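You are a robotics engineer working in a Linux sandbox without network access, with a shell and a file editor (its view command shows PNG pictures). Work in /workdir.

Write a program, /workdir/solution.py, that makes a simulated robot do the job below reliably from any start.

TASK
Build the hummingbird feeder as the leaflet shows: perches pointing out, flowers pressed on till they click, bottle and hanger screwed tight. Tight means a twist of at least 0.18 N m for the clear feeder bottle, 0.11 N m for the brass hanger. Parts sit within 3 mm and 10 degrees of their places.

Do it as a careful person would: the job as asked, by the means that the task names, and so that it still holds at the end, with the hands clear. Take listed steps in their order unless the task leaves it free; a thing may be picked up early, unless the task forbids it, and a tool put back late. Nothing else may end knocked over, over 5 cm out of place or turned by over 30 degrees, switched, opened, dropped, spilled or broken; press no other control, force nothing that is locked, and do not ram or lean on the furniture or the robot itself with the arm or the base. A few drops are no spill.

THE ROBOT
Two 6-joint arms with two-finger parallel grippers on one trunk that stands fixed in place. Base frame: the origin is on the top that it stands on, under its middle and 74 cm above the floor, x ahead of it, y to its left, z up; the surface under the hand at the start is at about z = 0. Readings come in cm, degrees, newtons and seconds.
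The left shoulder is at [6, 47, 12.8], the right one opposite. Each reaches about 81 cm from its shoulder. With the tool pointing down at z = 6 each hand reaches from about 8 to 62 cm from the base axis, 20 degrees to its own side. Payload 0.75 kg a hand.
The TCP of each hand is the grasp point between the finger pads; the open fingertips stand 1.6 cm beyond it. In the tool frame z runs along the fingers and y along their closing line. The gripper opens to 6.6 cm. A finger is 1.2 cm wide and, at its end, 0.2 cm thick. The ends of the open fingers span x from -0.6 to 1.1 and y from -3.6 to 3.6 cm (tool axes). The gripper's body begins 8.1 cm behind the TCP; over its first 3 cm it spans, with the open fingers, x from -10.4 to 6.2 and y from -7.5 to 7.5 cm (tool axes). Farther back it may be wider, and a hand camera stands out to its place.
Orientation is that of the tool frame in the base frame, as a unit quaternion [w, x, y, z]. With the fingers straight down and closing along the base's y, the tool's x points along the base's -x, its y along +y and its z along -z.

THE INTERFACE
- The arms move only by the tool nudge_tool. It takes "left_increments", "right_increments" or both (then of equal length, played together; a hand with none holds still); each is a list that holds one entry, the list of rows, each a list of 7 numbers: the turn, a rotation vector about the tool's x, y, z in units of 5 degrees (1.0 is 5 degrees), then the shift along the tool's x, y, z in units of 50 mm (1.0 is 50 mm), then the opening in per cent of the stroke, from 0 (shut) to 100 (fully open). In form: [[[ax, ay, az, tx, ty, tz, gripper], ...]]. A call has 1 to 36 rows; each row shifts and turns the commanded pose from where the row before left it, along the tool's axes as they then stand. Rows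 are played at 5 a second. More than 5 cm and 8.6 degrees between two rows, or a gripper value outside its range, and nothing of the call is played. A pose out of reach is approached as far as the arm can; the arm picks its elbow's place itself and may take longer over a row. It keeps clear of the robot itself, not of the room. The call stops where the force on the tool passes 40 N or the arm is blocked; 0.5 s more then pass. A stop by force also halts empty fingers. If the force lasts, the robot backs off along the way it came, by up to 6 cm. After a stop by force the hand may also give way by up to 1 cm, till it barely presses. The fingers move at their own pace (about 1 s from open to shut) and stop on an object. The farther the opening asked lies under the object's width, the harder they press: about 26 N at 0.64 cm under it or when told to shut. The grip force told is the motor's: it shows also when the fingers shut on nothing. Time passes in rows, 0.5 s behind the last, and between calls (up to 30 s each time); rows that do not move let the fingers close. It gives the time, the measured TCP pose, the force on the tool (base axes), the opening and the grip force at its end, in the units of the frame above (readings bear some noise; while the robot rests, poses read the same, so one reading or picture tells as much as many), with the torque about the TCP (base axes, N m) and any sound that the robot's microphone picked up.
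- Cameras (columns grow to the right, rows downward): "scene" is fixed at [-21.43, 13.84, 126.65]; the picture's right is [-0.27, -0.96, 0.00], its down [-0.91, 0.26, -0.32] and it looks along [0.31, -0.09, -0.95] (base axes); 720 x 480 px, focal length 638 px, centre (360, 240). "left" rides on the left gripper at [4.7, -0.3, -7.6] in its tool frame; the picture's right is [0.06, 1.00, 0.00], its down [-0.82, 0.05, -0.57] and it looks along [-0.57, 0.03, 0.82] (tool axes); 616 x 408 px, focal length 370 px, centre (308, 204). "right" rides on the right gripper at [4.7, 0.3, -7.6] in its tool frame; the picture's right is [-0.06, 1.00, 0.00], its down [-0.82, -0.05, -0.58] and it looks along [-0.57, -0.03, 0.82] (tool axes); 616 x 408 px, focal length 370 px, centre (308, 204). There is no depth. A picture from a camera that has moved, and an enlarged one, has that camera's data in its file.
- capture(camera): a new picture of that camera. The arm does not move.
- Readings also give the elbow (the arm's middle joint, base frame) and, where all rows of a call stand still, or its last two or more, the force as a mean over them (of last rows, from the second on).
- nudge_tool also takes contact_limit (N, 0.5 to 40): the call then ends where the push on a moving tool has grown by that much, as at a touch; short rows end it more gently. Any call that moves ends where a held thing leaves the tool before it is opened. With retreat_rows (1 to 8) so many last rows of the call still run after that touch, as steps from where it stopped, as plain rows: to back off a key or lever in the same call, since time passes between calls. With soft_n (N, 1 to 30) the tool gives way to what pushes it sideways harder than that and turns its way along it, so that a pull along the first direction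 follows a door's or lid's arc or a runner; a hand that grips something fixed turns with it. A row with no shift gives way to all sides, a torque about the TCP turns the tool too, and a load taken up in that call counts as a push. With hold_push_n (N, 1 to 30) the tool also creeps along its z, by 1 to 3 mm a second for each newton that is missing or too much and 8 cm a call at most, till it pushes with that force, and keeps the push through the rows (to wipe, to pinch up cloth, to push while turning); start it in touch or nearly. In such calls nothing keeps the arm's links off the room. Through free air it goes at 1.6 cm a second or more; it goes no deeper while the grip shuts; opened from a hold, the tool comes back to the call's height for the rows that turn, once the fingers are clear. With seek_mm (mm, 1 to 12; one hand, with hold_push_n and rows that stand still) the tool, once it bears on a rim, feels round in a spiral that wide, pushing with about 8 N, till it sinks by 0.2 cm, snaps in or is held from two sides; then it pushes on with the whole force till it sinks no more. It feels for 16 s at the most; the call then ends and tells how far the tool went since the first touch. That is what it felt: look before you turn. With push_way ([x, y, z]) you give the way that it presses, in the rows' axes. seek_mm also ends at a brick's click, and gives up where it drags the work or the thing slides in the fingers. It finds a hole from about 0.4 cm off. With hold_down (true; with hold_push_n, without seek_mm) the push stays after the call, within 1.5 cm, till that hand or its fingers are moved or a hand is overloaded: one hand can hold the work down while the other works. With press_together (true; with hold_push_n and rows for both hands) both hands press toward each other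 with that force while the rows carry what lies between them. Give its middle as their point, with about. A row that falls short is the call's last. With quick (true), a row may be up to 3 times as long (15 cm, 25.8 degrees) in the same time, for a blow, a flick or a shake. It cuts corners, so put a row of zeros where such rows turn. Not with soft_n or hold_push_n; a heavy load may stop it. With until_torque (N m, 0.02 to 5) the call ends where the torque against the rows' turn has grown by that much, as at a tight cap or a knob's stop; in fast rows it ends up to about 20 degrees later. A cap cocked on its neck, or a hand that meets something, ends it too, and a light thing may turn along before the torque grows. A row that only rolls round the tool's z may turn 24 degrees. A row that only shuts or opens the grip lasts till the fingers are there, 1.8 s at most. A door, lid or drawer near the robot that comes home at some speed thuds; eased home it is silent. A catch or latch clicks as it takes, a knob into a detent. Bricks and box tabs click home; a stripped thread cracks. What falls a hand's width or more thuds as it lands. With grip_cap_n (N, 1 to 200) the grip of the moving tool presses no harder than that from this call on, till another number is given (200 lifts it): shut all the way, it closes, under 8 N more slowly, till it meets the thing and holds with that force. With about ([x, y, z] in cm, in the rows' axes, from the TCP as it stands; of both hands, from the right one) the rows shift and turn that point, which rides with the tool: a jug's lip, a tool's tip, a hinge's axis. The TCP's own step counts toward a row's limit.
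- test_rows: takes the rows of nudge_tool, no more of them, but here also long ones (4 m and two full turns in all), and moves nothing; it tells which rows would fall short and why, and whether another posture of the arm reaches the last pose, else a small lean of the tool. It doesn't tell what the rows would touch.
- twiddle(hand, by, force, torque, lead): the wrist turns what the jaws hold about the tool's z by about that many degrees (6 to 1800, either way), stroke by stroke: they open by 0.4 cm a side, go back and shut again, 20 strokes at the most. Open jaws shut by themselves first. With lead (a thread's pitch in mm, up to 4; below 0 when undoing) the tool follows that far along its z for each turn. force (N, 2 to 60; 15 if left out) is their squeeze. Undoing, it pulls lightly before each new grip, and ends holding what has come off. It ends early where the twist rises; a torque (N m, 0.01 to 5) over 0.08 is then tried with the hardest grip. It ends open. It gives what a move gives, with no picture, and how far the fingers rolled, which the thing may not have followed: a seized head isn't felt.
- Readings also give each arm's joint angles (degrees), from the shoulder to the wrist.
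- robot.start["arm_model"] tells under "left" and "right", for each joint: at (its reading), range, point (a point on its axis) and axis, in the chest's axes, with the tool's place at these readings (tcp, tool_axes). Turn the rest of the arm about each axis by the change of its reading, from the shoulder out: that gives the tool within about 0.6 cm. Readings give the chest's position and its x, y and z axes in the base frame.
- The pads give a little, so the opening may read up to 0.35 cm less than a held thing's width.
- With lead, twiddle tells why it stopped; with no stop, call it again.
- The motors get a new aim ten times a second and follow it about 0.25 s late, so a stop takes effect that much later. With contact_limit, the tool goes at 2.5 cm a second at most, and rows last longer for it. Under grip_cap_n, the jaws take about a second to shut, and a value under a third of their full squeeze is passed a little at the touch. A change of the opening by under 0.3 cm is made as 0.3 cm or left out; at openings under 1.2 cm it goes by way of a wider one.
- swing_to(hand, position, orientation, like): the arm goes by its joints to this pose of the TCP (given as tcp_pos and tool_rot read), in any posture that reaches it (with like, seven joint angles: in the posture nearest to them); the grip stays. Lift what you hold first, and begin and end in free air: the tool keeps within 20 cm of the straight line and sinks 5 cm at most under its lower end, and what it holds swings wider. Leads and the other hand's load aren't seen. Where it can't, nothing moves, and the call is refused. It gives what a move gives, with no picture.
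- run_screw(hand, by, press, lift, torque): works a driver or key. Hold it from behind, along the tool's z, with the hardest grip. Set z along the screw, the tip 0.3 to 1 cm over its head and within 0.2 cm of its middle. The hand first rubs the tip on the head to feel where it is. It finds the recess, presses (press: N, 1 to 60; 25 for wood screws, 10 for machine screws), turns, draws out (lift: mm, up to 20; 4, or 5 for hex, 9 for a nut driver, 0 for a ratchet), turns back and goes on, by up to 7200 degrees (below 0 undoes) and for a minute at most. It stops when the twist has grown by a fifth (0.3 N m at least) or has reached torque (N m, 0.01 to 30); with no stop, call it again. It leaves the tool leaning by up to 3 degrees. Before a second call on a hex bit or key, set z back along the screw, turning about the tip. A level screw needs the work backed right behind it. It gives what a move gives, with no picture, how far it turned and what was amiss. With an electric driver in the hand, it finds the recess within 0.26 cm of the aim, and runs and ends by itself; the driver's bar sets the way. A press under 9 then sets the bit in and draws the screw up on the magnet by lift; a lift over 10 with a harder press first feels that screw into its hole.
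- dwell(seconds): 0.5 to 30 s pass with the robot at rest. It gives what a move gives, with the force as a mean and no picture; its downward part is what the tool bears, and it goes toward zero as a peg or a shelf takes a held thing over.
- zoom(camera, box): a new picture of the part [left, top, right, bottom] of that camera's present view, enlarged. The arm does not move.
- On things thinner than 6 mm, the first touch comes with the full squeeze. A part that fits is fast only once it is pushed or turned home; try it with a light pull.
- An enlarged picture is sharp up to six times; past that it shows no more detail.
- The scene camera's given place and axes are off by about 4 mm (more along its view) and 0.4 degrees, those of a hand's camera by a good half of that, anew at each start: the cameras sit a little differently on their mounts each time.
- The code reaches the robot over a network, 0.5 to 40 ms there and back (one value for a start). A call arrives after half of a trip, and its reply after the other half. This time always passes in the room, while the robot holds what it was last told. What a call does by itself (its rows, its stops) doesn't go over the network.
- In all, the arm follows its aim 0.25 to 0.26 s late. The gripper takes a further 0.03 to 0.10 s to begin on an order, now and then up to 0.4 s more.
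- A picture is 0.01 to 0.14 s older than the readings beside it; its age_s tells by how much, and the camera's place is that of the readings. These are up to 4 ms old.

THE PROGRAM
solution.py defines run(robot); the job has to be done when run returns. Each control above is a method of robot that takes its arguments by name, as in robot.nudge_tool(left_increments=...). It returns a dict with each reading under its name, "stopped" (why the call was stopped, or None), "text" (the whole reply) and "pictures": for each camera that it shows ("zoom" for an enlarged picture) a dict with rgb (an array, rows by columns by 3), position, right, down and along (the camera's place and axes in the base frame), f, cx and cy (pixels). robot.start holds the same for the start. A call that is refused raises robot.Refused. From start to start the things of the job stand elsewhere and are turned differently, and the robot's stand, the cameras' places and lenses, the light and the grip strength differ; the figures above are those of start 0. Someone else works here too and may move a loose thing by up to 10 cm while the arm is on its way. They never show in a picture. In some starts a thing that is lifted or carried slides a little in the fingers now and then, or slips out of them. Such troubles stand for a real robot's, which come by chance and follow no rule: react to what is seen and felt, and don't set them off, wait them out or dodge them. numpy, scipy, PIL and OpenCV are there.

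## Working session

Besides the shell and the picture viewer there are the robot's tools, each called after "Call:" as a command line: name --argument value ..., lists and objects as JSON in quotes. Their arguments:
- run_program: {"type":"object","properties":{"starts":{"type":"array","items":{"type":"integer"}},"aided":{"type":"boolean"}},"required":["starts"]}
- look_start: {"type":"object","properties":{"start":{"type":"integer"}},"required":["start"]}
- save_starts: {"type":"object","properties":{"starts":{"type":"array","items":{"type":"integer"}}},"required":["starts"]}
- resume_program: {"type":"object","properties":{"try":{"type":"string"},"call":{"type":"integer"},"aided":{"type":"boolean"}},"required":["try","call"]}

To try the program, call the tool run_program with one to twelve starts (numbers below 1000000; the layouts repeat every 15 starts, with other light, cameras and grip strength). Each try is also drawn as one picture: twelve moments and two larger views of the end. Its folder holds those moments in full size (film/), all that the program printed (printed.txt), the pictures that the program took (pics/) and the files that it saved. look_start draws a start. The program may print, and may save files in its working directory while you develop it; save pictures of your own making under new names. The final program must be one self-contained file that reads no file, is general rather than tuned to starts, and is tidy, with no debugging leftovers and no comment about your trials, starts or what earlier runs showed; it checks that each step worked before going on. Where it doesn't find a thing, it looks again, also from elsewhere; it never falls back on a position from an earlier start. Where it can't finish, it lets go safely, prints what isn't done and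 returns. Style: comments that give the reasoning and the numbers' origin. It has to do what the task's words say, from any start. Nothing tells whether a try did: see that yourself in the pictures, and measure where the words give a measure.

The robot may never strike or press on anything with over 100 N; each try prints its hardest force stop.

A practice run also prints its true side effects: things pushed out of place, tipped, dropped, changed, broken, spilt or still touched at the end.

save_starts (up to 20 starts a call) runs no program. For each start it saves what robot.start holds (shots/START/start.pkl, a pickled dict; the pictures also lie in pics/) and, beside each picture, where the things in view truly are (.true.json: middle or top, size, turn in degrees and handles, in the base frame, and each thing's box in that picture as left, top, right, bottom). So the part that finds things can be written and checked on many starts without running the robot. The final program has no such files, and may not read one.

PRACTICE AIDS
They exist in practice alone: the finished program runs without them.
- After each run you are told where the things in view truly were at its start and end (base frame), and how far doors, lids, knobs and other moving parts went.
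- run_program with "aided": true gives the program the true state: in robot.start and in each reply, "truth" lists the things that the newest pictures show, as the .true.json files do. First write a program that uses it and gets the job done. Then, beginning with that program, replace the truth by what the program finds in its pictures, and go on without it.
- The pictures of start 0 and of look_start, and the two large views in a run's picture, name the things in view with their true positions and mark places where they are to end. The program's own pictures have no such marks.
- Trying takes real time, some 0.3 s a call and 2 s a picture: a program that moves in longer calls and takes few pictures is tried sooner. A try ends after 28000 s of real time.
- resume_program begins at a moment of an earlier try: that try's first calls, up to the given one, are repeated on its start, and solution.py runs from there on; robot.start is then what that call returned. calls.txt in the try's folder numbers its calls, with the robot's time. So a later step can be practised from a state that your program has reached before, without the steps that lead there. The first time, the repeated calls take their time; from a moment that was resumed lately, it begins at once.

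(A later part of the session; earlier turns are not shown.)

```bash
cd /workdir && cat src/a_geom.py src/d_arm.py src/f_room.py
```

```text
"""Builds the hummingbird feeder in the leaflet's order: perches, flowers, gasket, bottle, ant cup, hanger.

The hands truly lie up to 6 degrees off their readings, and the parts fit to about a
millimetre. So each arm is first calibrated on pictures of the feeder's base, and each
part is lined up in a picture that shows it together with its seat. A step counts as
done only when it is seen to be, and heard (a flower's click) or felt (a screw's twist).
After a trouble the hand is cleared, missing parts are looked for, and the step is redone.
"""

from collections import namedtuple
from contextlib import suppress
from copy import copy
from itertools import product

import cv2
import numpy as np
from scipy.optimize import least_squares
from scipy.spatial import ConvexHull
from scipy.spatial.transform import Rotation

DEG = np.pi / 180
EX, EZ = np.eye(3)[[0, 2]]


# ----------------------------------------------------------------------------
# Poses: 4 x 4 matrices, lengths in cm, angles in radians unless marked.
# ----------------------------------------------------------------------------

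def rot(vector):
    return cv2.Rodrigues(np.asarray(vector, float))[0]


def rotvec(matrix):
    return Rotation.from_matrix(matrix).as_rotvec()


def pose(position=(0, 0, 0), axes=None):
    out = np.eye(4)
    out[:3, 3] = position
    if axes is not None:
        out[:3, :3] = axes
    return out


def upright(x, y, z=0.0, yaw=0.0):
    return pose((x, y, z), rot((0, 0, yaw)))


def inv(frame):
    return pose(-frame[:3, :3].T @ frame[:3, 3], frame[:3, :3].T)


def apply(frame, points):
    return np.asarray(points) @ frame[:3, :3].T + frame[:3, 3]


def step(change):
    """The pose for a small change (shift, turn); offset() is its inverse."""
    return pose(change[:3], rot(change[3:]))


def offset(start, end):
    change = inv(start) @ end
    return np.r_[change[:3, 3], rotvec(change[:3, :3])]


def yaw_of(frame):
    return np.arctan2(frame[1, 0], frame[0, 0])


def flat(frame, height=0.0):
    return upright(*frame[:2, 3], height, yaw_of(frame))


def tilt_of(frame):
    return np.arccos(np.clip(frame[2, 2], -1, 1))


def wrap(angle, period=2 * np.pi):
    return (angle + period / 2) % period - period / 2


def heading(angle):
    return np.array([np.cos(angle), np.sin(angle), 0.0])


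def norm(vector):
    return np.linalg.norm(vector, axis=-1)


# ----------------------------------------------------------------------------
# An arm: its kinematics, and moves that make up for its soft, sticky joints.
# ----------------------------------------------------------------------------

DOWN = np.diag([-1.0, 1.0, -1.0])
STROKE = 6.6
STIFFNESS = np.array([65, 400, 320, 16, 56, 7])     # N m / rad, from pressing on the table
SCATTER = np.array([0.07, 0.14, 0.2, 0.1, 0.15, 0.12]) * DEG  # of a joint that repeats a move


def hand_pose(position, yaw, pitch=0.0):
    """Fingers down, camera looking toward yaw; a pitch leans the hand that way too."""
    return pose(position, rot((0, 0, yaw)) @ DOWN @ rot((0, pitch, 0)))


def raised(frame, height):
    return pose((0, 0, height)) @ frame


def backed(tool, distance):
    return tool @ pose((0, 0, -distance))


def unit_pose(position, quaternion):
    return pose(position, Rotation.from_quat(np.roll(quaternion, -1)).as_matrix())


class Arm:
    """Poses are true ones: the readings, put right by the calibration (slip, mount)."""

    def __init__(self, robot, side):
        self.robot, self.side = robot, side
        model, chest = robot.start["arm_model"][side], robot.start["chest position"]
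        self.shoulder, elbow, wrist = np.array(model["point"])[[1, 3, 5]] + chest
        tcp = np.add(model["tcp"], chest)
        self.upper, self.fore, self.length = norm(np.diff([self.shoulder, elbow, wrist, tcp], axis=0))
        ahead = heading(np.arctan2(*(wrist - self.shoulder)[1::-1])) @ (elbow - self.shoulder)
        self.kink = np.arcsin(ahead / self.upper) - model["at"][1] * DEG
        self.range = np.delete(model["range"], 2, axis=0).T * DEG
        # The camera's place on the tool as the robot states it, to one more digit.
        self.sign = np.sign(self.shoulder[1])
        self.told_mount = pose((4.7, -0.28 * self.sign, -7.585),
                               rot((0, 0, (90 - 3.43 * self.sign) * DEG)) @ rot((-35.1 * DEG, 0, 0)))
        self.slip, self.mount, self.gain = np.zeros(6), self.told_mount, np.ones(3)

        # A joint stops short of its command by a sag plus a friction band on the
        # side it came from. Both start at typical values and are learnt (Kalman).
        self.lag = np.array([[0, -0.75, 0, 0, 0, 0], [0.12, 0.7, 0.38, 0.17, 0.2, 0.2]]).T * DEG
        self.lag_spread = np.tile(np.diag([0.5, 0.08]) ** 2 * DEG ** 2, (6, 1, 1))
        self.way, self.opening, self.push = np.zeros(6), STROKE, 0.0
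        self.load = self.taken = None  # the held part, and its pose in the tool when it was taken
        self.first_width, self.clicked = 0.0, False  # of the fingers on that part; whether it has clicked
        self.read(robot.start)
        self.aim, self.goal = self.forward(self.joints + self.lag[:, 0]), self.hand

    def links(self, joints):
        """The elbow's place and the tool's pose."""
        waist, upper, fore = rot((0, 0, -joints[0])), joints[1] + self.kink, joints[1] + joints[2]
        elbow = self.shoulder + self.upper * waist @ (np.sin(upper), 0, np.cos(upper))
        forearm = waist @ rot((0, fore, 0))
        axes = forearm @ rot((0, 0, -joints[3])) @ rot((0, joints[4], 0)) @ rot((0, 0, -joints[5]))
        return elbow, pose(elbow + self.fore * forearm[:, 2] + self.length * axes[:, 2], axes)

    def forward(self, joints):
        return self.links(joints)[1]

    def inverse(self, tool):
        """The joints for a pose, elbow up; past its reach the arm comes out straight."""
        span = tool[:3, 3] - self.length * tool[:3, 2] - self.shoulder
        bearing, slope = np.arctan2(span[1], span[0]), np.arctan2(norm(span[:2]), span[2])
        upper, fore = (np.arccos(np.clip((span @ span + a * a - b * b) / (2 * a * norm(span)), -1, 1))
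                       for a, b in ((self.upper, self.fore), (self.fore, self.upper)))
        wrist = (rot((0, 0, bearing)) @ rot((0, slope + fore, 0))).T @ tool[:3, :3]
        return np.array([-bearing, slope - upper - self.kink, upper + fore + self.kink,
                         -np.arctan2(wrist[1, 2], wrist[0, 2]), np.arccos(np.clip(wrist[2, 2], -1, 1)),
                         -np.arctan2(wrist[2, 1], -wrist[2, 0])])

    def read(self, reply):
        self.reply, key = reply, self.side + "_"
        tool = unit_pose(reply[key + "tcp_pos"], reply[key + "tool_rot"])
        self.joints, self.width = self.inverse(tool), reply[key + "gripper_width"]
        # What the fingers put on a right-hand thread (N m): the last motor's torque less its friction.
        self.twist = -tool[:3, 2] @ reply[key + "moment"] - 0.03
        self.clicked |= "snap" in reply["text"]

    @property
    def hand(self):
        return self.forward(self.joints + self.slip)

    def look(self):
        view = View(self.robot.capture(camera=self.side)["pictures"][self.side], self)
        self.joints = view.joints
        return view

    def split(self, tool):
        """Position, lean and yaw; the yaw is unwound so that the wrist's roll stays in range."""
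        axis = np.cross(-EZ, tool[:3, 2])
        lean = axis / max(norm(axis), 1e-9) * np.arccos(np.clip(-tool[2, 2], -1, 1))
        joints = self.inverse(tool)
        yaw, near = yaw_of(rot(-lean) @ tool[:3, :3] @ DOWN), joints[5] + joints[3] * np.cos(joints[4]) - joints[0]
        return np.r_[tool[:3, 3], lean[:2], near + wrap(yaw - near)]

    def path(self, stops, pace):
        """Poses along straight lines through the stops, at most pace cm or 2 * pace degrees apart."""
        marks = np.array([self.split(stop) for stop in stops])
        legs = np.diff(marks, axis=0)
        cost = np.maximum(norm(legs[:, :3]), (norm(legs[:, 3:5]) + np.abs(legs[:, 5])) / DEG / 2) / pace
        ends = np.r_[0, np.cumsum(cost + 1e-9)]
        # The first and last rows are short, so that the soft joints don't swing.
        rows = int(np.ceil(ends[-1] + 1.3))
        size = np.minimum(np.minimum(np.arange(1, rows + 1) / 2, np.arange(rows, 0, -1) / 2.5), 1)
        along = np.cumsum(size) / size.sum() * ends[-1]
        return [pose(mark[:3], rot((*mark[3:5], 0)) @ rot((0, 0, mark[5])) @ DOWN)
                for mark in np.column_stack([np.interp(along, ends, column) for column in marks.T])]

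    def unbroken(self, tools):
        """Whether the arm can go through these poses without a joint leaping from one end to the other."""
        return np.abs(np.diff([self.inverse(tool) for tool in tools], axis=0)).max() < np.pi

    def play(self, aims, **options):
        """Commands these poses of the reading, a row each. False if the robot ended it early."""
        rows, before = [], self.aim
        for aim in aims:
            change = offset(before, aim)
            limit = 23.5 if norm(change[:5]) < 1e-7 else 8.5  # a pure roll may be longer
            parts = int(max(norm(change[:3]) / 4.9, norm(change[3:]) / (limit * DEG))) + 1
            for k in range(parts):
                shift = rot(change[3:] * k / parts).T @ change[:3]
                rows.append([*(change[3:] / parts / (5 * DEG)).tolist(), *(shift / parts / 5).tolist(),
                             100 * self.opening / STROKE])
            before = aim
        self.aim = before
        for first in range(0, len(rows), 36):
            self.read(self.robot.nudge_tool(**{self.side + "_increments": [rows[first:first + 36]]}, **options))
            if self.reply["stopped"] or "out of reach" in self.reply["text"]:
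                self.anchor()
                return False
        return True

    def anchor(self):
        """After a stop the robot's command starts anew from about where the tool is."""
        self.aim, self.goal, self.way, self.push = self.forward(self.joints), self.hand, np.zeros(6), 0.0
        self.lag_spread[:, 0, 0] += (0.4 * DEG) ** 2

    def yielding(self, joints):
        """How far the joints' springs give for each newton that the tool pushes down."""
        height = self.forward(joints)[2, 3]
        lever = np.array([self.forward(joints + 1e-4 * axis)[2, 3] - height for axis in np.eye(6)]) / 1e-4
        return -lever / 100 / STIFFNESS

    def go(self, *stops, pace=3.5, **options):
        """Moves through free air, and learns from where the joints come to rest."""
        start = at = self.joints
        command, aims, travel = self.inverse(self.aim), [], np.zeros(6)
        for tool in self.path([self.hand, *stops], pace):
            wanted = self.inverse(tool) - self.slip
            # Turning a joint round costs more accuracy than a tiny step gains.
            moves = ((wanted - at) * self.way > 0) | (np.abs(wanted - at) > 0.25 * self.lag[:, 1])
            way = np.where(moves, np.sign(wanted - at), self.way)
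            travel = np.where(way == self.way, travel, 0) + moves * np.abs(wanted - at)
            at, self.way = np.where(moves, wanted, at), way
            command = np.where(moves, at + self.lag[:, 0] + way * self.lag[:, 1], command)
            aims.append(self.forward(command))
        self.goal, self.push = stops[-1], 0.0
        if not self.play(aims, **options):
            return False
        self.lag_spread[:, 0, 0] += (0.03 * DEG) ** 2 + (0.006 * norm((at - start)[:3])) ** 2
        for j in np.flatnonzero(travel > 0.2 * self.lag[:, 1]):
            seen, spread = np.array([1, self.way[j]]), self.lag_spread[j]
            gain = spread @ seen / (seen @ spread @ seen + SCATTER[j] ** 2)
            self.lag[j] += gain * (command[j] - self.joints[j] - seen @ self.lag[j])
            spread -= np.outer(gain, seen @ spread)
        return True

    def lean(self, push, *stops, pace=0.3, **options):
        """A move in touch: on from the last goal through the stops, then a straight push (N).

        The joints keep their present friction allowance, so that no jolt arises.
        """
        give = self.yielding(self.joints)
        lead = self.inverse(self.aim) - self.inverse(self.goal) - self.push * give
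        joints = [self.inverse(tool) for tool in self.path([self.goal, *stops], pace)] if stops else []
        forces = [self.push] * len(joints)
        if push != self.push or not stops:
            forces += [*np.linspace(self.push, push, int(abs(push - self.push) / 4) + 2)[1:], push, push]
        self.goal, self.push = (self.goal, *stops)[-1], push
        joints += [self.inverse(self.goal)] * (len(forces) - len(joints))
        return self.play([self.forward(q + lead + force * give) for q, force in zip(joints, forces)], **options)

    def approach(self, target, tolerance=0.07, tries=4, away=raised):
        """Comes down on a pose with a run-up in every joint, so that friction acts one way.

        What it misses by (cm, the height counted half) corrects the next try.
        """
        wanted = self.inverse(target) - self.slip
        run = self.inverse(away(target, 1)) - self.slip - wanted
        way = np.where(np.abs(run) < 0.15 * DEG, 1, -np.sign(run))
        run = -way * np.maximum(np.abs(run), 2 * self.lag[:, 1] + 0.1 * DEG)
        for attempt in range(tries):
            command = wanted + self.lag[:, 0] + way * self.lag[:, 1]
            self.goal, self.way, self.push = target, way, 0.0
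            if not self.play([self.forward(command + share * run) for share in (1.6, 1.6, 1, 0.5, 0.15, 0)]):
                return False
            self.lag[:, 0] += (wanted - self.joints) * (0.9 if attempt == 0 else 0.6)
            if norm((self.hand[:3, 3] - target[:3, 3]) * (1, 1, 0.5)) < tolerance:
                break
        return True

    def roll(self, angle, pace=20 * DEG, **options):
        """Turns the last joint alone; a positive angle tightens a right-hand thread."""
        rows = int(np.ceil(abs(angle) / pace))
        self.goal = self.goal @ upright(0, 0, 0, angle)
        return self.play([self.aim @ upright(0, 0, 0, angle * (k + 1) / rows) for k in range(rows)], **options)

    def relax(self):
        """Stops pushing, and stays where the hand is."""
        start, end = self.inverse(self.aim), self.joints + self.lag[:, 0]
        self.goal, self.way, self.push = self.hand, np.zeros(6), 0.0
        self.play([self.forward(start + share * (end - start)) for share in (0.5, 1)])

    def grip(self, opening):
        self.opening = opening
        self.play([self.aim])


# ----------------------------------------------------------------------------
# The room: what stands where, and ways for a hand through it.
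# ----------------------------------------------------------------------------

class Trouble(Exception):
    """A step did not go as planned."""


def ring_of(radius, post):
    return [(*(radius * heading(k * FIFTH))[:2], *post) for k in range(5)]


# Upright posts (x, y, radius, top) that enclose each thing, in its own axes.
POSTS = {kind: np.array(posts, float) for kind, posts in dict(
    base=[(0, 0, 6.2, DECK_Z), (0, 0, 1.15, NECK_Z), *ring_of(PEG_R, (1.3, TAB_Z)),
          *ring_of(PEG_R, (0.5, PEG_Z)), *ring_of(NIPPLE_R, (0.4, NIPPLE_Z))],
    perch=[(0, 0, 1.1, 1.6), (1.9, 0, 0.6, 0.6), *((3.14, y, 0.55, 0.75) for y in (-1.7, -0.85, 0, 0.85, 1.7))],
    flower=[(0, 0, 1.4, 1.6)], gasket=[(0, 0, 1.9, 0.4)], cup=[(0, 0, 2.7, 2)],
    rest=[(0, 0, 4.3, 0.8), *((x, 0, 0.8, RIDGE_Z) for x in (-2.3, 2.3))],
    bottle=[(0, 0, 2.8, LID_Z), (0, 0, 0.8, STUD_Z)], hanger=[(0, 0, 1.35, 4.2)]).items()}
# The robot's own mast (foot, clamp) and the feet and turrets of its arms.
FIXED = np.array([(0, 0, 5, 4), (0, 0, 4.5, 10), *((6, y, *post) for y in (47, -47) for post in ((10.3, 2), (6, 17)))])
POLE = np.array([(0, 0, 8), (-17, 0, 60)])
ROBOT = [*(Solid(lathe([(radius, 0), (radius, top)], 12, pose((x, y, 0))), DARK) for x, y, radius, top in FIXED),
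         Solid(np.vstack([lathe([(2.3, 0)], 12, pose(end)) for end in (POLE[0], (0.7, 0.3) @ POLE)]), DARK)]
# The robot itself refuses to take a hand into these bands round them (x, y, radius, middle, half height).
BARRED = np.array([(0, 0, 6.2, 2.5, 3), (0, 0, 4.5, 8, 2.5), (6, 47, 11.6, 6.65, 1.8), (6, -47, 11.6, 6.65, 1.8)])


def posts_of(kind, frame):
    if tilt_of(frame) > 5 * DEG:
        solids = [solid.moved(frame) for solid in MODEL[kind]]
        return np.array([(*solid.middle[:2], solid.radius, solid.points[:, 2].max()) for solid in solids])
    return np.insert(apply(frame, POSTS[kind][:, [0, 1, 3]]), 2, POSTS[kind][:, 2], axis=1)


def radius_of(kind):
    return (norm(POSTS[kind][:, :2]) + POSTS[kind][:, 2]).max()


def beyond(out, up):
    """The distance from a cylinder, given that from its side and that from its end."""
    return np.where((out > 0) & (up > 0), np.hypot(out, up), np.maximum(out, up))


def filled(xs, ys, zs):
    return block(*(np.linspace(low, high, int((high - low) / 2.2) + 2) for low, high in (xs, ys, zs)))


# The gripper's rail, the mount behind it, the camera and the wrist, in the tool's axes.
BODY = np.vstack([filled((-2.7, 2.7), (-7.5, 7.5), (-11, -8.1)), filled((-10.4, -2.7), (-3, 3), (-15, -10.5)),
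                  filled((2.7, 6.2), (-2.5, 2.5), (-10, -7.5)), filled((-3, 3), (-3, 3), (-22, -13))])


def hand_points(opening, load=None):
    """Points on a hand and on what it holds, each with the room (cm) that it asks for."""
    points = [np.c_[BODY, np.full(len(BODY), 0.9)]]
    for back in (0, 0.8, 1.8, 3, 4.5, 6):  # the fingers grow wider and thicker from the tip
        ys = opening / 2 + np.array([0.1 * back, 0.25 + 0.32 * back])
        finger = block(np.linspace(-0.14 - 0.37 * back, 0.81 + 0.25 * back, 3), np.r_[ys, -ys], [1.62 - back])
        points.append(np.c_[finger, np.full(len(finger), 0.15 + 0.08 * back)])
    for x, y, radius, top in POSTS[load.kind] if load else ():
        held = lathe([(radius, z) for z in np.linspace(0, top, int(top / 3) + 2)], 8, load.frame @ pose((x, y, 0)))
        points.append(np.c_[held, np.zeros(len(held))])
    return np.vstack(points)


class Thing:
    """Its frame is in the room when loose, on the base when built in, in the tool when held."""

    def __init__(self, kind, frame, astray=False):
        self.kind, self.frame, self.astray, self.fast, self.tries = kind, frame, astray, False, 0


class Room:
    def __init__(self):
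        self.base = self.leaflet = self.rest = None
        self.loose, self.built = [], []

    def placed(self, without=None, base=None):
        """The kind and pose of all things but one; with base, as if the feeder stood at that pose."""
        base = self.base.frame if base is None else base
        placed = [(self.base, base), *((thing, base @ thing.frame) for thing in self.built),
                  *((thing, thing.frame) for thing in (self.rest, *self.loose) if thing)]
        return [(thing.kind, frame) for thing, frame in placed if thing is not without]

    def posts(self, without=None, base=None):
        return np.vstack([FIXED, *(posts_of(kind, frame) for kind, frame in self.placed(without, base))])

    def around(self, point, without=None):
        """What may hide a part at this point, or be taken for it."""
        return [(kind, frame) for kind, frame in self.placed(without)
                if norm((frame[:3, 3] - point)[:2]) < radius_of(kind) + 8]

    def count(self, kind):
        return sum(thing.kind == kind for thing in self.loose + self.built)

    def free_seats(self, kind):
        return [seat for seat in SEATS[kind][0] if all(
            thing.kind != kind or norm(thing.frame[:2, 3] - seat[:2, 3]) > 1 for thing in self.built)]

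    def gaps(self, points, posts):
        """How far each point is from the nearest post, the mast's pole or the leaflet."""
        gap = beyond(norm(points[:, None, :2] - posts[:, :2]) - posts[:, 2], points[:, 2:] - posts[:, 3]).min(1)
        along = (POLE[1] - POLE[0]) / norm(POLE[1] - POLE[0])
        gap = np.minimum(gap, norm(np.cross(points - POLE[0], along)) - 2.3)
        if self.leaflet is not None:
            x, y, z = apply(inv(self.leaflet), points).T
            faces = [(z - 1) * np.sin(LEAN) - x * np.cos(LEAN), -x, np.abs(y) - 22, z - 26.5, x - 19.3]
            gap = np.minimum(gap, np.max(faces, axis=0) - 0.7)  # its place is known less well
        return gap

    def clearance(self, arm, tool, points, posts):
        """The room to spare (cm) for a hand at this pose; far below 0 if its arm can't take it."""
        joints = arm.inverse(tool) - arm.slip
        elbow = arm.links(joints)[0]
        # A nearly straight arm is weak, a nearly straight wrist may flip over, and an
        # elbow that leans far back may meet a wall.
        if (((joints < arm.range[0] + 3 * DEG) | (joints > arm.range[1] - 3 * DEG)).any()
                or joints[2] < 24 * DEG or joints[4] < 12 * DEG
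                or abs(elbow[1]) > abs(arm.shoulder[1]) + 10 or elbow[0] < arm.shoulder[0] - 16):
            return -10.0
        placed, told = (apply(frame, points[:, :3]) for frame in (tool, arm.forward(joints)))
        barred = beyond(norm(told[:, None, :2] - BARRED[:, :2]) - BARRED[:, 2],
                        np.abs(told[:, 2:] - BARRED[:, 3]) - BARRED[:, 4])
        barred[points[:, 3] == 0] = np.inf  # the robot knows nothing of a load
        table = placed[:, 2] + 0.6 * (points[:, 3] < 0.5)  # fingertips and loads go right down to it
        return (np.min([self.gaps(placed, posts), barred.min(1), table], axis=0) - points[:, 3]).min()

    def route(self, arm, goal):
        """The stops of the lowest, plainest way to a pose that keeps 1.2 cm to spare, or None."""
        points, posts, start = hand_points(max(arm.opening, arm.width), arm.load), self.posts(), arm.hand
        spare = [self.clearance(arm, tool, points, posts) for tool in (start, goal)]
        if spare[1] < 0:
            return None

        def need(tool):
            """Less room will do near an end that has less itself."""
            return min(1.2, *(least - 0.2 + max(0, norm(end[:3, 3] - tool[:3, 3]) - 3) * max(0.25, -least / 3)
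                              for least, end in zip(spare, (start, goal))))

        def free(stops):
            tools = arm.path([start, *stops], 2.0)
            return (all(self.clearance(arm, tool, points, posts) > need(tool) for tool in tools[::-3] + tools)
                    and arm.unbroken([start, *tools]))

        for via in (None, (22, 24), (20, 10), (30, 36), (14, 20), (24, 0)):
            for height in (0, 9, 13, 17, 21, 26, 31):
                above = [raised(end, max(0, height - end[2, 3])) for end in (start, goal)]
                if via is None:
                    ways = [above]
                else:
                    middle = [pose((via[0], arm.sign * via[1], max(height, 9)), end[:3, :3]) for end in (start, goal)]
                    ways = [middle, [above[0], *middle, above[1]], [above[0], *middle], [*middle, above[1]]]
                for way in ways:
                    if free([*way, goal]):
                        return [*way, goal]
        return None
```

```bash
cd /workdir && cat src/c_parts.py src/g_find.py; cat dev/inj.py; cat dev/res.py; cat dev/ed.py
```

```text
# ----------------------------------------------------------------------------
# The parts. Sizes were measured in enlarged pictures; each origin is on the
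# part's own axis, at its underside.
# ----------------------------------------------------------------------------

FIFTH = 72 * DEG
DECK_Z, NECK_Z = 2.2, 4.0                  # the base's flat top, and its neck's
PEG_R, PEG_Z, TAB_Z = 7.3, 2.2, 0.78       # square pegs, on tabs round the rim
NIPPLE_R, NIPPLE_Z = 4.6, 3.2
STUD_Z, LID_Z = 14.2, 11.1                 # on the bottle
RIDGE_Z = 1.8                              # of the gasket's rest
LEAN = 30 * DEG                            # of the leaflet, an A3 sheet on a stand
BOTTLE_Z = DECK_Z + 0.4                    # on the gasket

# Each part's seats on the base, and the height of the tip that it goes over.
# The leaflet draws each flower with a petal 18 degrees off its peg's line.
SEATS = dict(perch=([upright(*PEG_R * heading(k * FIFTH)[:2], TAB_Z, k * FIFTH) for k in range(5)], PEG_Z),
             flower=([upright(*NIPPLE_R * heading(k * FIFTH)[:2], DECK_Z, 18 * DEG) for k in range(5)], NIPPLE_Z),
             gasket=([upright(0, 0, DECK_Z)], NECK_Z), bottle=([upright(0, 0, BOTTLE_Z)], NECK_Z),
             cup=([upright(0, 0, BOTTLE_Z + LID_Z + 0.1)], BOTTLE_Z + STUD_Z),
             hanger=([upright(0, 0, BOTTLE_Z + LID_Z + 2.1)], BOTTLE_Z + STUD_Z))


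def spot(radius, z, frame=np.eye(4), sides=16):
    """A hole, seen as a dark disc on the face that it opens into."""
    return Solid(lathe([(radius, z), (radius, z + 0.01)], sides, frame), HOLE)


def make_base():
    solids = [Solid(lathe([(5.7, 0.05), (6.2, 0.49), (6.2, 1.97), (5.98, DECK_Z)], 72), RED),
              Solid(lathe([(1.11, DECK_Z), (1.11, 3.6), (0.76, NECK_Z)]), RED),
              spot(0.74, NECK_Z, sides=24)]
    for k in range(5):
        ray = upright(0, 0, 0, k * FIFTH)
        nipple = ray @ pose((NIPPLE_R, 0, 0))
        solids += [Solid(block((5.9, 8.28), (-0.88, 0.88), (0.06, TAB_Z - 0.02), ray), RED),
                   Solid(block((PEG_R - 0.35, PEG_R + 0.35), (-0.35, 0.35), (TAB_Z - 0.02, PEG_Z), ray), RED, True),
                   Solid(lathe([(0.345, DECK_Z), (0.345, 3.0), (0.16, NIPPLE_Z)], 12, nipple), RED),
                   spot(0.148, NIPPLE_Z, nipple, 12)]
    return solids


def make_perch():
    """The stem runs along x, from the square sleeve to the bar."""
    bar = [(0.355 * np.cos(a), end * (1.77 + 0.355 * np.sin(a))) for end in (-1, 1) for a in (0, 0.5, 1, 1.4)]
    return [Solid(block((-0.785, 0.785), (-0.785, 0.785), (0, 1.56)), GREEN, True),
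            Solid(block((-0.39, 0.39), (-0.39, 0.39), (1.56, 1.57)), HOLE),
            Solid(block((0.78, 3.12), (-0.335, 0.335), (0.07, 0.54)), GREEN),
            Solid(lathe(bar, 12, pose((3.12, 0, 0.39), rot((np.pi / 2, 0, 0)))), GREEN)]


def make_flower():
    """One petal lies along x."""
    petal = [(0.573 * np.cos(a), 1.45 + 0.23 * np.sin(a)) for a in (-0.9, -0.35, 0.1, 0.5, 1)]
    return [Solid(lathe([(0.95, 0), (0.95, 1.35)]), YELLOW),
            Solid(lathe([(0.6, 1.35), (0.6, 1.53)], 10), WHITE, edges=False), spot(0.143, 1.53, sides=12),
            *(Solid(lathe(petal, 16, pose(0.806 * heading(k * FIFTH))), YELLOW) for k in range(5))]


def make_hanger():
    """The ring stands in the x-z plane."""
    tube = lathe([(0.22, 0)], 6, pose((1.124, 0, 0)))
    cuts = [apply(pose((0, 0, 2.85), rot((0, k * 30 * DEG, 0))), tube) for k in range(13)]
    return [Solid(lathe([(1.22, 0), (1.22, 1.44), (0.3, 1.8)]), BRASS),
            *(Solid(np.vstack(cuts[k:k + 2]), BRASS) for k in range(12))]


def make_gasket():
    sector = [(1.2, 0), (1.9, 0), (1.2, 0.39), (1.9, 0.39)]
    cuts = [np.array([(*(r * heading(k * 15 * DEG))[:2], z) for r, z in sector]) for k in range(25)]
    return [Solid(np.vstack(cuts[k:k + 2]), DARK) for k in range(24)]


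def make_rest():
    """The gasket lies across this wooden block's ridge, which runs along x."""
    return [Solid(block((-3, 3), (-3, 3), (0, 0.8)), WOOD),
            Solid(block((-2.8, 2.8), (-0.5, 0.5), (0.8, RIDGE_Z)), CLEAR, True)]


def make_bottle():
    return [Solid(lathe([(2.07, 0), (2.07, 1.42)], 32), RED),
            Solid(lathe([(2.07, 1.42), (2.8, 3.2), (2.8, 10.2), (2.5, 10.55)], 48), CLEAR),
            Solid(lathe([(2.5, 10.55), (2.5, 11.04), (2.38, LID_Z)], 48), RED),
            Solid(lathe([(0.39, LID_Z), (0.39, 14.04), (0.23, STUD_Z)], 16), RED)]


def make_cup():
    return [Solid(lathe([(2.44, 0), (2.69, 0.21), (2.69, 2.0)], 48), RED),
            spot(2.4, 1.995, sides=48), spot(0.45, 2.0, sides=20)]


MODEL = dict(base=make_base(), perch=make_perch(), flower=make_flower(), gasket=make_gasket(),
             bottle=make_bottle(), cup=make_cup(), hanger=make_hanger(), rest=make_rest(),
             leaflet=[Solid(block((0, 0.5), (-21, 21), (0, 30), pose((0, 0, 0.8), rot((0, LEAN, 0)))), WHITE)])


def lowest(kind, frame):
    return min(apply(frame, solid.points)[:, 2].min() for solid in MODEL[kind])


def fingers(width):
    """The fingers in the tool's axes, as far as they hide things from the hand's camera."""
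    cuts = [((-0.14, 0.83), (0, 0.25), 1.62), ((-2.6, 2.5), (0.67, 2.33), -5)]
    return [Solid(points * (1, side, 1) + (0, side * width / 2, 0), DARK, edges=False) for side in (-1, 1)
            for points in (np.vstack([block(xs, ys, [z]) for xs, ys, z in cuts]), block((-2, 2), (0.9, 7), (-7, -3.6)))]


# ----------------------------------------------------------------------------
# Finding: pictures are laid out as a plan of the table and searched for shapes.
# ----------------------------------------------------------------------------

SCALE, CORNER, EXTENT = 4, np.array([-25.0, -55.0]), (340, 440)  # px a cm, cm, px

Look = namedtuple("Look", "count colour height period stencils fits")

# For each part: how many there are, the colour and the height that it shows from
# above, the turn after which it looks the same again (0: it is round), and at how
# many turns within that its shape is tried, and then its edges.
LOOKS = dict(base=Look(1, RED, 1.5, FIFTH, 9, 1), perch=Look(5, GREEN, 0.7, 2 * np.pi, 24, 1),
             flower=Look(5, YELLOW, 1.4, FIFTH, 1, 3), gasket=Look(1, DARK, 0.3, 0, 1, 1),
             bottle=Look(1, RED, 11, 0, 1, 1), cup=Look(1, RED, 1.4, 0, 1, 1),
             hanger=Look(1, BRASS, 1.2, np.pi, 1, 6), rest=Look(1, CLEAR, 0.8, np.pi, 1, 12))
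PARTS = ("perch", "flower", "gasket", "bottle", "cup", "hanger")
RIVALS = dict(flower="hanger", hanger="flower")  # alike in colour and size: the better fit wins


def balance(views):
    """Sets one camera's gain so that the wooden top, which fills most views, has its usual colour."""
    rgb = np.vstack([view.rgb[:view.height // 2].reshape(-1, 3)[::23] for view in views]) + 1
    r, g, b = rgb.T
    wood = rgb[(r > 50) & (g > 0.68 * r) & (g < r) & (b < 0.72 * g) & (b > 0.3 * g)]
    gain = np.float32([190, 158, 86] / np.median(wood, axis=0) if len(wood) > 1000 else np.ones(3))
    views[0].arm.gain = views[0].arm.gain * gain
    for view in views:
        view.rgb *= gain


def stencil(kind, yaw):
    """Weights on the plan that sum a part's own colour, and weights for a band round it."""
    colour, size = LOOKS[kind].colour, int(radius_of(kind) * SCALE) + 5
    top = np.zeros((2 * size + 1,) * 2, np.uint8)
    for solid in sorted(MODEL[kind], key=lambda solid: solid.points[:, 2].max()):
        if solid.colour in (colour, WHITE):
            corners = (apply(upright(0, 0, 0, yaw), solid.points)[:, :2] * SCALE + size) * 16
            cv2.fillConvexPoly(top, cv2.convexHull(corners.astype(np.int32)), int(solid.colour == colour), shift=4)
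    band = cv2.dilate(top, cv2.getStructuringElement(cv2.MORPH_ELLIPSE, (9, 9))) - top
    return np.float32(top / top.sum()), np.float32(band / band.sum())


def layer(views, images, height):
    """What an image for each view shows on average at each place on the plan, at this height."""
    total, weight = np.zeros((2, *EXTENT[::-1]), np.float32)
    grid = np.array([[1 / SCALE, 0, CORNER[0]], [0, 1 / SCALE, CORNER[1]], [0, 0, height], [0, 0, 1]])
    for view, image in zip(views, images):
        lens = np.array([[view.f, 0, view.centre[0]], [0, view.f, view.centre[1]], [0, 0, 1]])
        warp = lens @ inv(view.camera)[:3] @ grid
        depth = warp[2, 0] * np.arange(EXTENT[0]) + warp[2, 1] * np.arange(EXTENT[1])[:, None] + warp[2, 2]
        like, free = (cv2.warpPerspective(np.float32(one), warp, EXTENT, flags=cv2.INTER_LINEAR | cv2.WARP_INVERSE_MAP)
                      for one in (image, view.free))
        free *= (depth > 4) * (depth < 70) * (30 / np.maximum(depth, 15)) ** 2  # near views count more
        total, weight = total + like * free, weight + free
    return total / np.maximum(weight, 1e-6)


def peaks(scores, least, apart):
    """Up to nine places (x, y, which plan) that score best on a stack of plans, so many cm apart."""
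    best, which, found = np.max(scores, axis=0), np.argmax(scores, axis=0), []
    while best.max() > least and len(found) < 9:
        row, column = np.unravel_index(best.argmax(), best.shape)
        found.append((*(CORNER + np.array([column, row]) / SCALE), which[row, column]))
        cv2.circle(best, (int(column), int(row)), int(apart * SCALE), 0, -1)
    return found


def candidates(views, kind, foot=0.0):
    """Poses at which the views show something like this part standing, the likeliest first."""
    _, colour, height, period, turns, _ = LOOKS[kind]
    like, white = (layer(views, [view.like(one) for view in views], foot + height) for one in (colour, WHITE))
    scores = []
    for yaw in np.arange(turns) * period / turns:
        own, band = stencil(kind, yaw)
        # White paper all round marks a drawing on the leaflet.
        scores.append(cv2.filter2D(like, -1, own - 0.7 * band) - cv2.filter2D(white, -1, 0.7 * band))
    return [upright(x, y, foot, turn * period / turns) for x, y, turn in peaks(scores, 0.22, radius_of(kind) + 0.5)]


def blobs(views, kind, known, heights, near, within):
    """Points so near to one at which the views agree on a part's colour, known things apart."""
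    colour, radius = LOOKS[kind].colour, POSTS[kind][0, 2]
    alike = [colour, LOOKS[RIVALS.get(kind, kind)].colour, WHITE, CLEAR]  # drawings, and what glass refracts
    alike += [DARK, GREEN, HOLE] if colour in (DARK, GREEN) else []  # all three are black in the shade
    known = [(ROBOT, np.eye(4)),
             *(([solid for solid in MODEL[name] if solid.colour in alike], frame) for name, frame in known)]
    images = [view.like(colour) * view.beside([(solids, inv(view.camera) @ frame) for solids, frame in known])
              for view in views]
    area = norm(CORNER + np.mgrid[:EXTENT[0], :EXTENT[1]].T / SCALE - near[:2]) < within
    scores = [area * cv2.GaussianBlur(layer(views, images, z) ** 3, (0, 0), 0.7 * SCALE * radius) for z in heights]
    return [np.array([x, y, heights[level]]) for x, y, level in peaks(scores, 0.04, 2.5 * radius)]


def shown(view, kind, frame):
    """The share of a part that lies in a view and is not behind the fingers."""
    points = apply(inv(view.camera) @ frame, np.vstack([solid.points[::5] for solid in MODEL[kind]]))
    pixels = view.project(points)
    columns, rows = pixels[view.inside(pixels, 2) & (points[:, 2] > 2)].astype(int).T
    return view.free[rows, columns].sum() / len(points)


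def locate(view, kind, frame, spread, others=(), turns=1, reaches=(12, 8, 5, 3, 2.5), shape=None):
    """Fits a part near a pose in the room (spread in cm and degrees); the fit's .place is its pose there."""
    eye, spread = inv(view.camera), np.array(spread) * [1, 1, 1, DEG, DEG, DEG]
    others = [view.fingers, *view.load, *((MODEL[name], eye @ place) for name, place in others)]
    guesses = [frame @ upright(0, 0, 0, (k - turns // 2) * LOOKS[kind].period / turns) for k in range(turns)]
    fit = max((Fit(view, shape or MODEL[kind], eye @ guess, spread, others, reaches) for guess in guesses),
              key=lambda fit: fit.quality)
    fit.place = view.camera @ fit.frame
    return fit


def confirm(views, kind, frame, others=()):
    """The fit of a part near a pose in the first of the three nearest views that shows it, or None."""
    good = sorted((view for view in views if shown(view, kind, frame) > 0.8),
                  key=lambda view: norm(view.camera[:3, 3] - frame[:3, 3]))
    for view in good[:3]:
        fit = locate(view, kind, frame, (0.7, 0.7, 0.1, 0.3, 0.3, 15), others, LOOKS[kind].fits, (16, 10, 6, 3, 2.5))
        if fit.quality > 0.5:
            return fit
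    return None


def find(views, kind):
    """The poses of the parts of a kind that stand upright in the views, the surest first."""
    found = []
    for foot in (RIDGE_Z, 0) if kind == "gasket" else (0,):  # on its rest, or else fallen off it
        fits = [] if found else filter(None, (confirm(views, kind, frame) for frame in candidates(views, kind, foot)))
        for fit in sorted(fits, key=lambda fit: -fit.quality):
            if all(norm(fit.place[:2, 3] - other[:2, 3]) > 1.5 for other in found):
                rival = kind in RIVALS and confirm(views, RIVALS[kind], flat(fit.place))
                found += [] if rival and rival.quality > fit.quality else [flat(fit.place, foot)]
    return found


def find_anyhow(views, kind, point, others):
    """The pose of a part that lies any way up, with its hub near a point, or None.

    Orientations 20 degrees apart are fitted roughly; the best of them then in all views in turn.
    """
    hub, rough = pose((0, 0, -MODEL[kind][0].middle[2])), []
    for tilt in np.arange(0, 91 if kind == "gasket" else 181, 20) * DEG:  # a ring is alike from both sides
        for way, spin in product(np.linspace(0, 2 * np.pi, int(18 * np.sin(tilt)) + 1, endpoint=False),
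                                 np.arange(0, LOOKS[kind].period + 0.01, 37 * DEG)):
            frame = pose(point, rot(tilt * heading(way)) @ rot(spin * EZ)) @ hub
            sunk, view = max(0, -lowest(kind, frame)), views[len(rough) % len(views)]
            if sunk < 3:
                rough.append(locate(view, kind, raised(frame, sunk), (0.5, 0.5, 0.5, 10, 10, 15),
                                    reaches=(24, 14, 8, 4)))
    best, found = 0.5, None
    for fit in sorted(rough, key=lambda fit: -fit.quality)[:24]:
        for size, reaches in ((0.3, (16, 10, 6, 3)), (0.1, (8, 5, 3, 2.5))):
            qualities = []
            for view in views:
                fit = locate(view, kind, fit.place, size * np.array([1, 1, 1, 20, 20, 20]), others, reaches=reaches)
                qualities.append(fit.quality)
        if np.mean(qualities) > best and lowest(kind, fit.place) > -0.8:
            best, found = np.mean(qualities), fit.place
    return found


def find_leaflet(views):
    """The pose of the leaflet's lower edge, x into the page: white within its rim, no white below."""
    def on_page(across, up):
        return [(v * np.sin(LEAN), u, 0.8 + v * np.cos(LEAN)) for u in across for v in up]

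    row = np.linspace(-20, 20, 11)
    column = np.linspace(2, 14, 6)
    points = np.array([*on_page(row, [0.8, 3]), *on_page([-20.2, 20.2], column),
                       *on_page([-22, 22], column), *((x, u, 0) for u in row for x in (-0.8, -3))])
    sign = np.repeat([1, -1], len(points) // 2)
    centre, best = np.array([18.0, 0, 0]), 0
    for size, counts in (((2, 3, 6 * DEG), (21, 12, 30)), ((0.7, 1, 2 * DEG), (3, 3, 3)),
                         ((0.25, 0.35, 0.7 * DEG), (3, 3, 3))):  # grids of (x, y, yaw), each finer than the last
        grid = centre + block(*(np.arange(-n, n + 1) * s for s, n in zip(size, counts)))
        grid = grid[np.cos(grid[:, 2]) * np.sign(grid[:, 0] - 15) > 0.8]  # it faces the work
        cos, sin = np.cos(grid[:, 2:]), np.sin(grid[:, 2:])
        placed = np.stack([grid[:, :1] + cos * points[:, 0] - sin * points[:, 1],
                           grid[:, 1:2] + sin * points[:, 0] + cos * points[:, 1], points[:, 2] + 0 * cos], -1)
        total, weight = np.zeros((2, *placed.shape[:2]))
        for view in views:
            seen = apply(inv(view.camera), placed)
            pixels = view.project(seen)
            within = view.inside(pixels) & (seen[..., 2] > 5)
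            columns, rows = pixels[within].astype(int).T
            weight[within] += view.free[rows, columns]
            total[within] += view.free[rows, columns] * view.like(WHITE)[rows, columns]
        white = total / (weight + 0.3)
        scores = (white * sign).sum(1) / (sign > 0).sum()
        centre, best = grid[scores.argmax()], scores.max()
    return upright(*centre[:2], 0, centre[2]) if best > 0.25 else None

# ---- stress test: lets parts fall in mid-carry
_travel0=Worker.travel
_INJ={}
def _travel(s,A,goal):
    if not _INJ:
        st=A.robot.start;rng=_INJ['rng']=np.random.default_rng(int(abs(st['left_ft_force'][0])*100+abs(st['right_ft_force'][1])*1000+st['pictures']['scene']['rgb'].sum()%9973))
        _INJ['plan']={k:int(rng.integers(LOOKS[k].count)) for k in rng.choice(PARTS,3,replace=False)}
    plan,rng=_INJ['plan'],_INJ['rng']
    if A.load and A.opening==0 and A.load.kind in plan and s.room.count(A.load.kind)<LOOKS[A.load.kind].count:
        k=A.load.kind;plan[k]-=1
        if plan[k]<0:
            del plan[k];stops=s.room.route(A,goal)
            if stops:
                tools=A.path([A.hand,*stops],3.5);i=int(rng.integers(max(1,len(tools)-2)))
                A.go(*tools[:i+1]);A.opening=min(6.6,A.width+.9);A.go(*tools[i+1:i+3] or tools[-1:],pace=4.5);A.grip(0);A.anchor();s.tried=(A,goal)
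                raise Trouble('INJ %s %s'%(k,A.hand[:3,3].round()))
    return _travel0(s,A,goal)
Worker.travel=_travel
# res.py RUN ADDCALL [lost kind]: dev build that restores the snapshot at ADDCALL, then recovers and goes on (use with resume_program)
import sys,pickle,base64,os
from vlib import log
import numpy as np
run,n=sys.argv[1],int(sys.argv[2]);lost=sys.argv[3] if len(sys.argv)>3 else None
L=log(run);st={k:v for k,v in L[0]['r'].items() if k!='pictures'}
def plain(x):
    if isinstance(x,np.ndarray): return x.tolist()
    if isinstance(x,dict): return {k:plain(v) for k,v in x.items()}
    if isinstance(x,(list,tuple)): return [plain(v) for v in x]
    if isinstance(x,np.generic): return x.item()
    return x
code='''
_S=%r
_ST=%r
_LOST=%r
_init=Builder.__init__
def _i(s,robot):
    now=robot.start;robot.start=dict(_ST,**now);_init(s,robot)
    T=lambda x:x and Thing(x[0],np.array(x[1]));R=s.room
    R.base,R.rest,R.leaflet=T(_S['base']),T(_S['rest']),np.array(_S['leaflet']);R.loose=[T(x) for x in _S['loose']];R.built=[T(x) for x in _S['built']]
    for t in R.built: t.fast=True
    for A,a in zip(s.arms,_S['arms']):
        A.slip,A.mount,A.gain=(np.array(a[k]) for k in ('slip','mount','gain'));A.goal=A.hand;A.opening=A.width;A.anchor()
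    s.busy=min(s.arms,key=lambda A:abs(A.hand[1,3]))
Builder.__init__=_i
def _b(s):
    R=s.room;counts={k:R.count(k) for k in PARTS}
    if _LOST:
        R.loose.remove([t for t in R.loose if t.kind==_LOST][0]);s.attempt(s.recover,counts)
    for kind in SEATS:
        troubles=0
        for _ in range(30):
            if s.missing(kind) and troubles<5: troubles+=not s.attempt(s.add,kind)
        if s.missing(kind) or kind==_LOST: return
Builder.build=_b
'''%(plain(L[n]['room']),plain(st),lost)
open('res_x.py','w').write(code);os.system('/workdir/dev/mk.sh /workdir/dev/res_x.py')
def sub(path, old, new):
    path='/workdir/src/'+path
    s=open(path).read()
    assert s.count(old)==1,(path,old[:80],s.count(old))
    open(path,'w').write(s.replace(old,new))
def between(path,a,b,new):
    path='/workdir/src/'+path
    s=open(path).read()
    i=s.index(a);j=s.index(b,i) if b else len(s)
    open(path,'w').write(s[:i]+new+s[j:])
```

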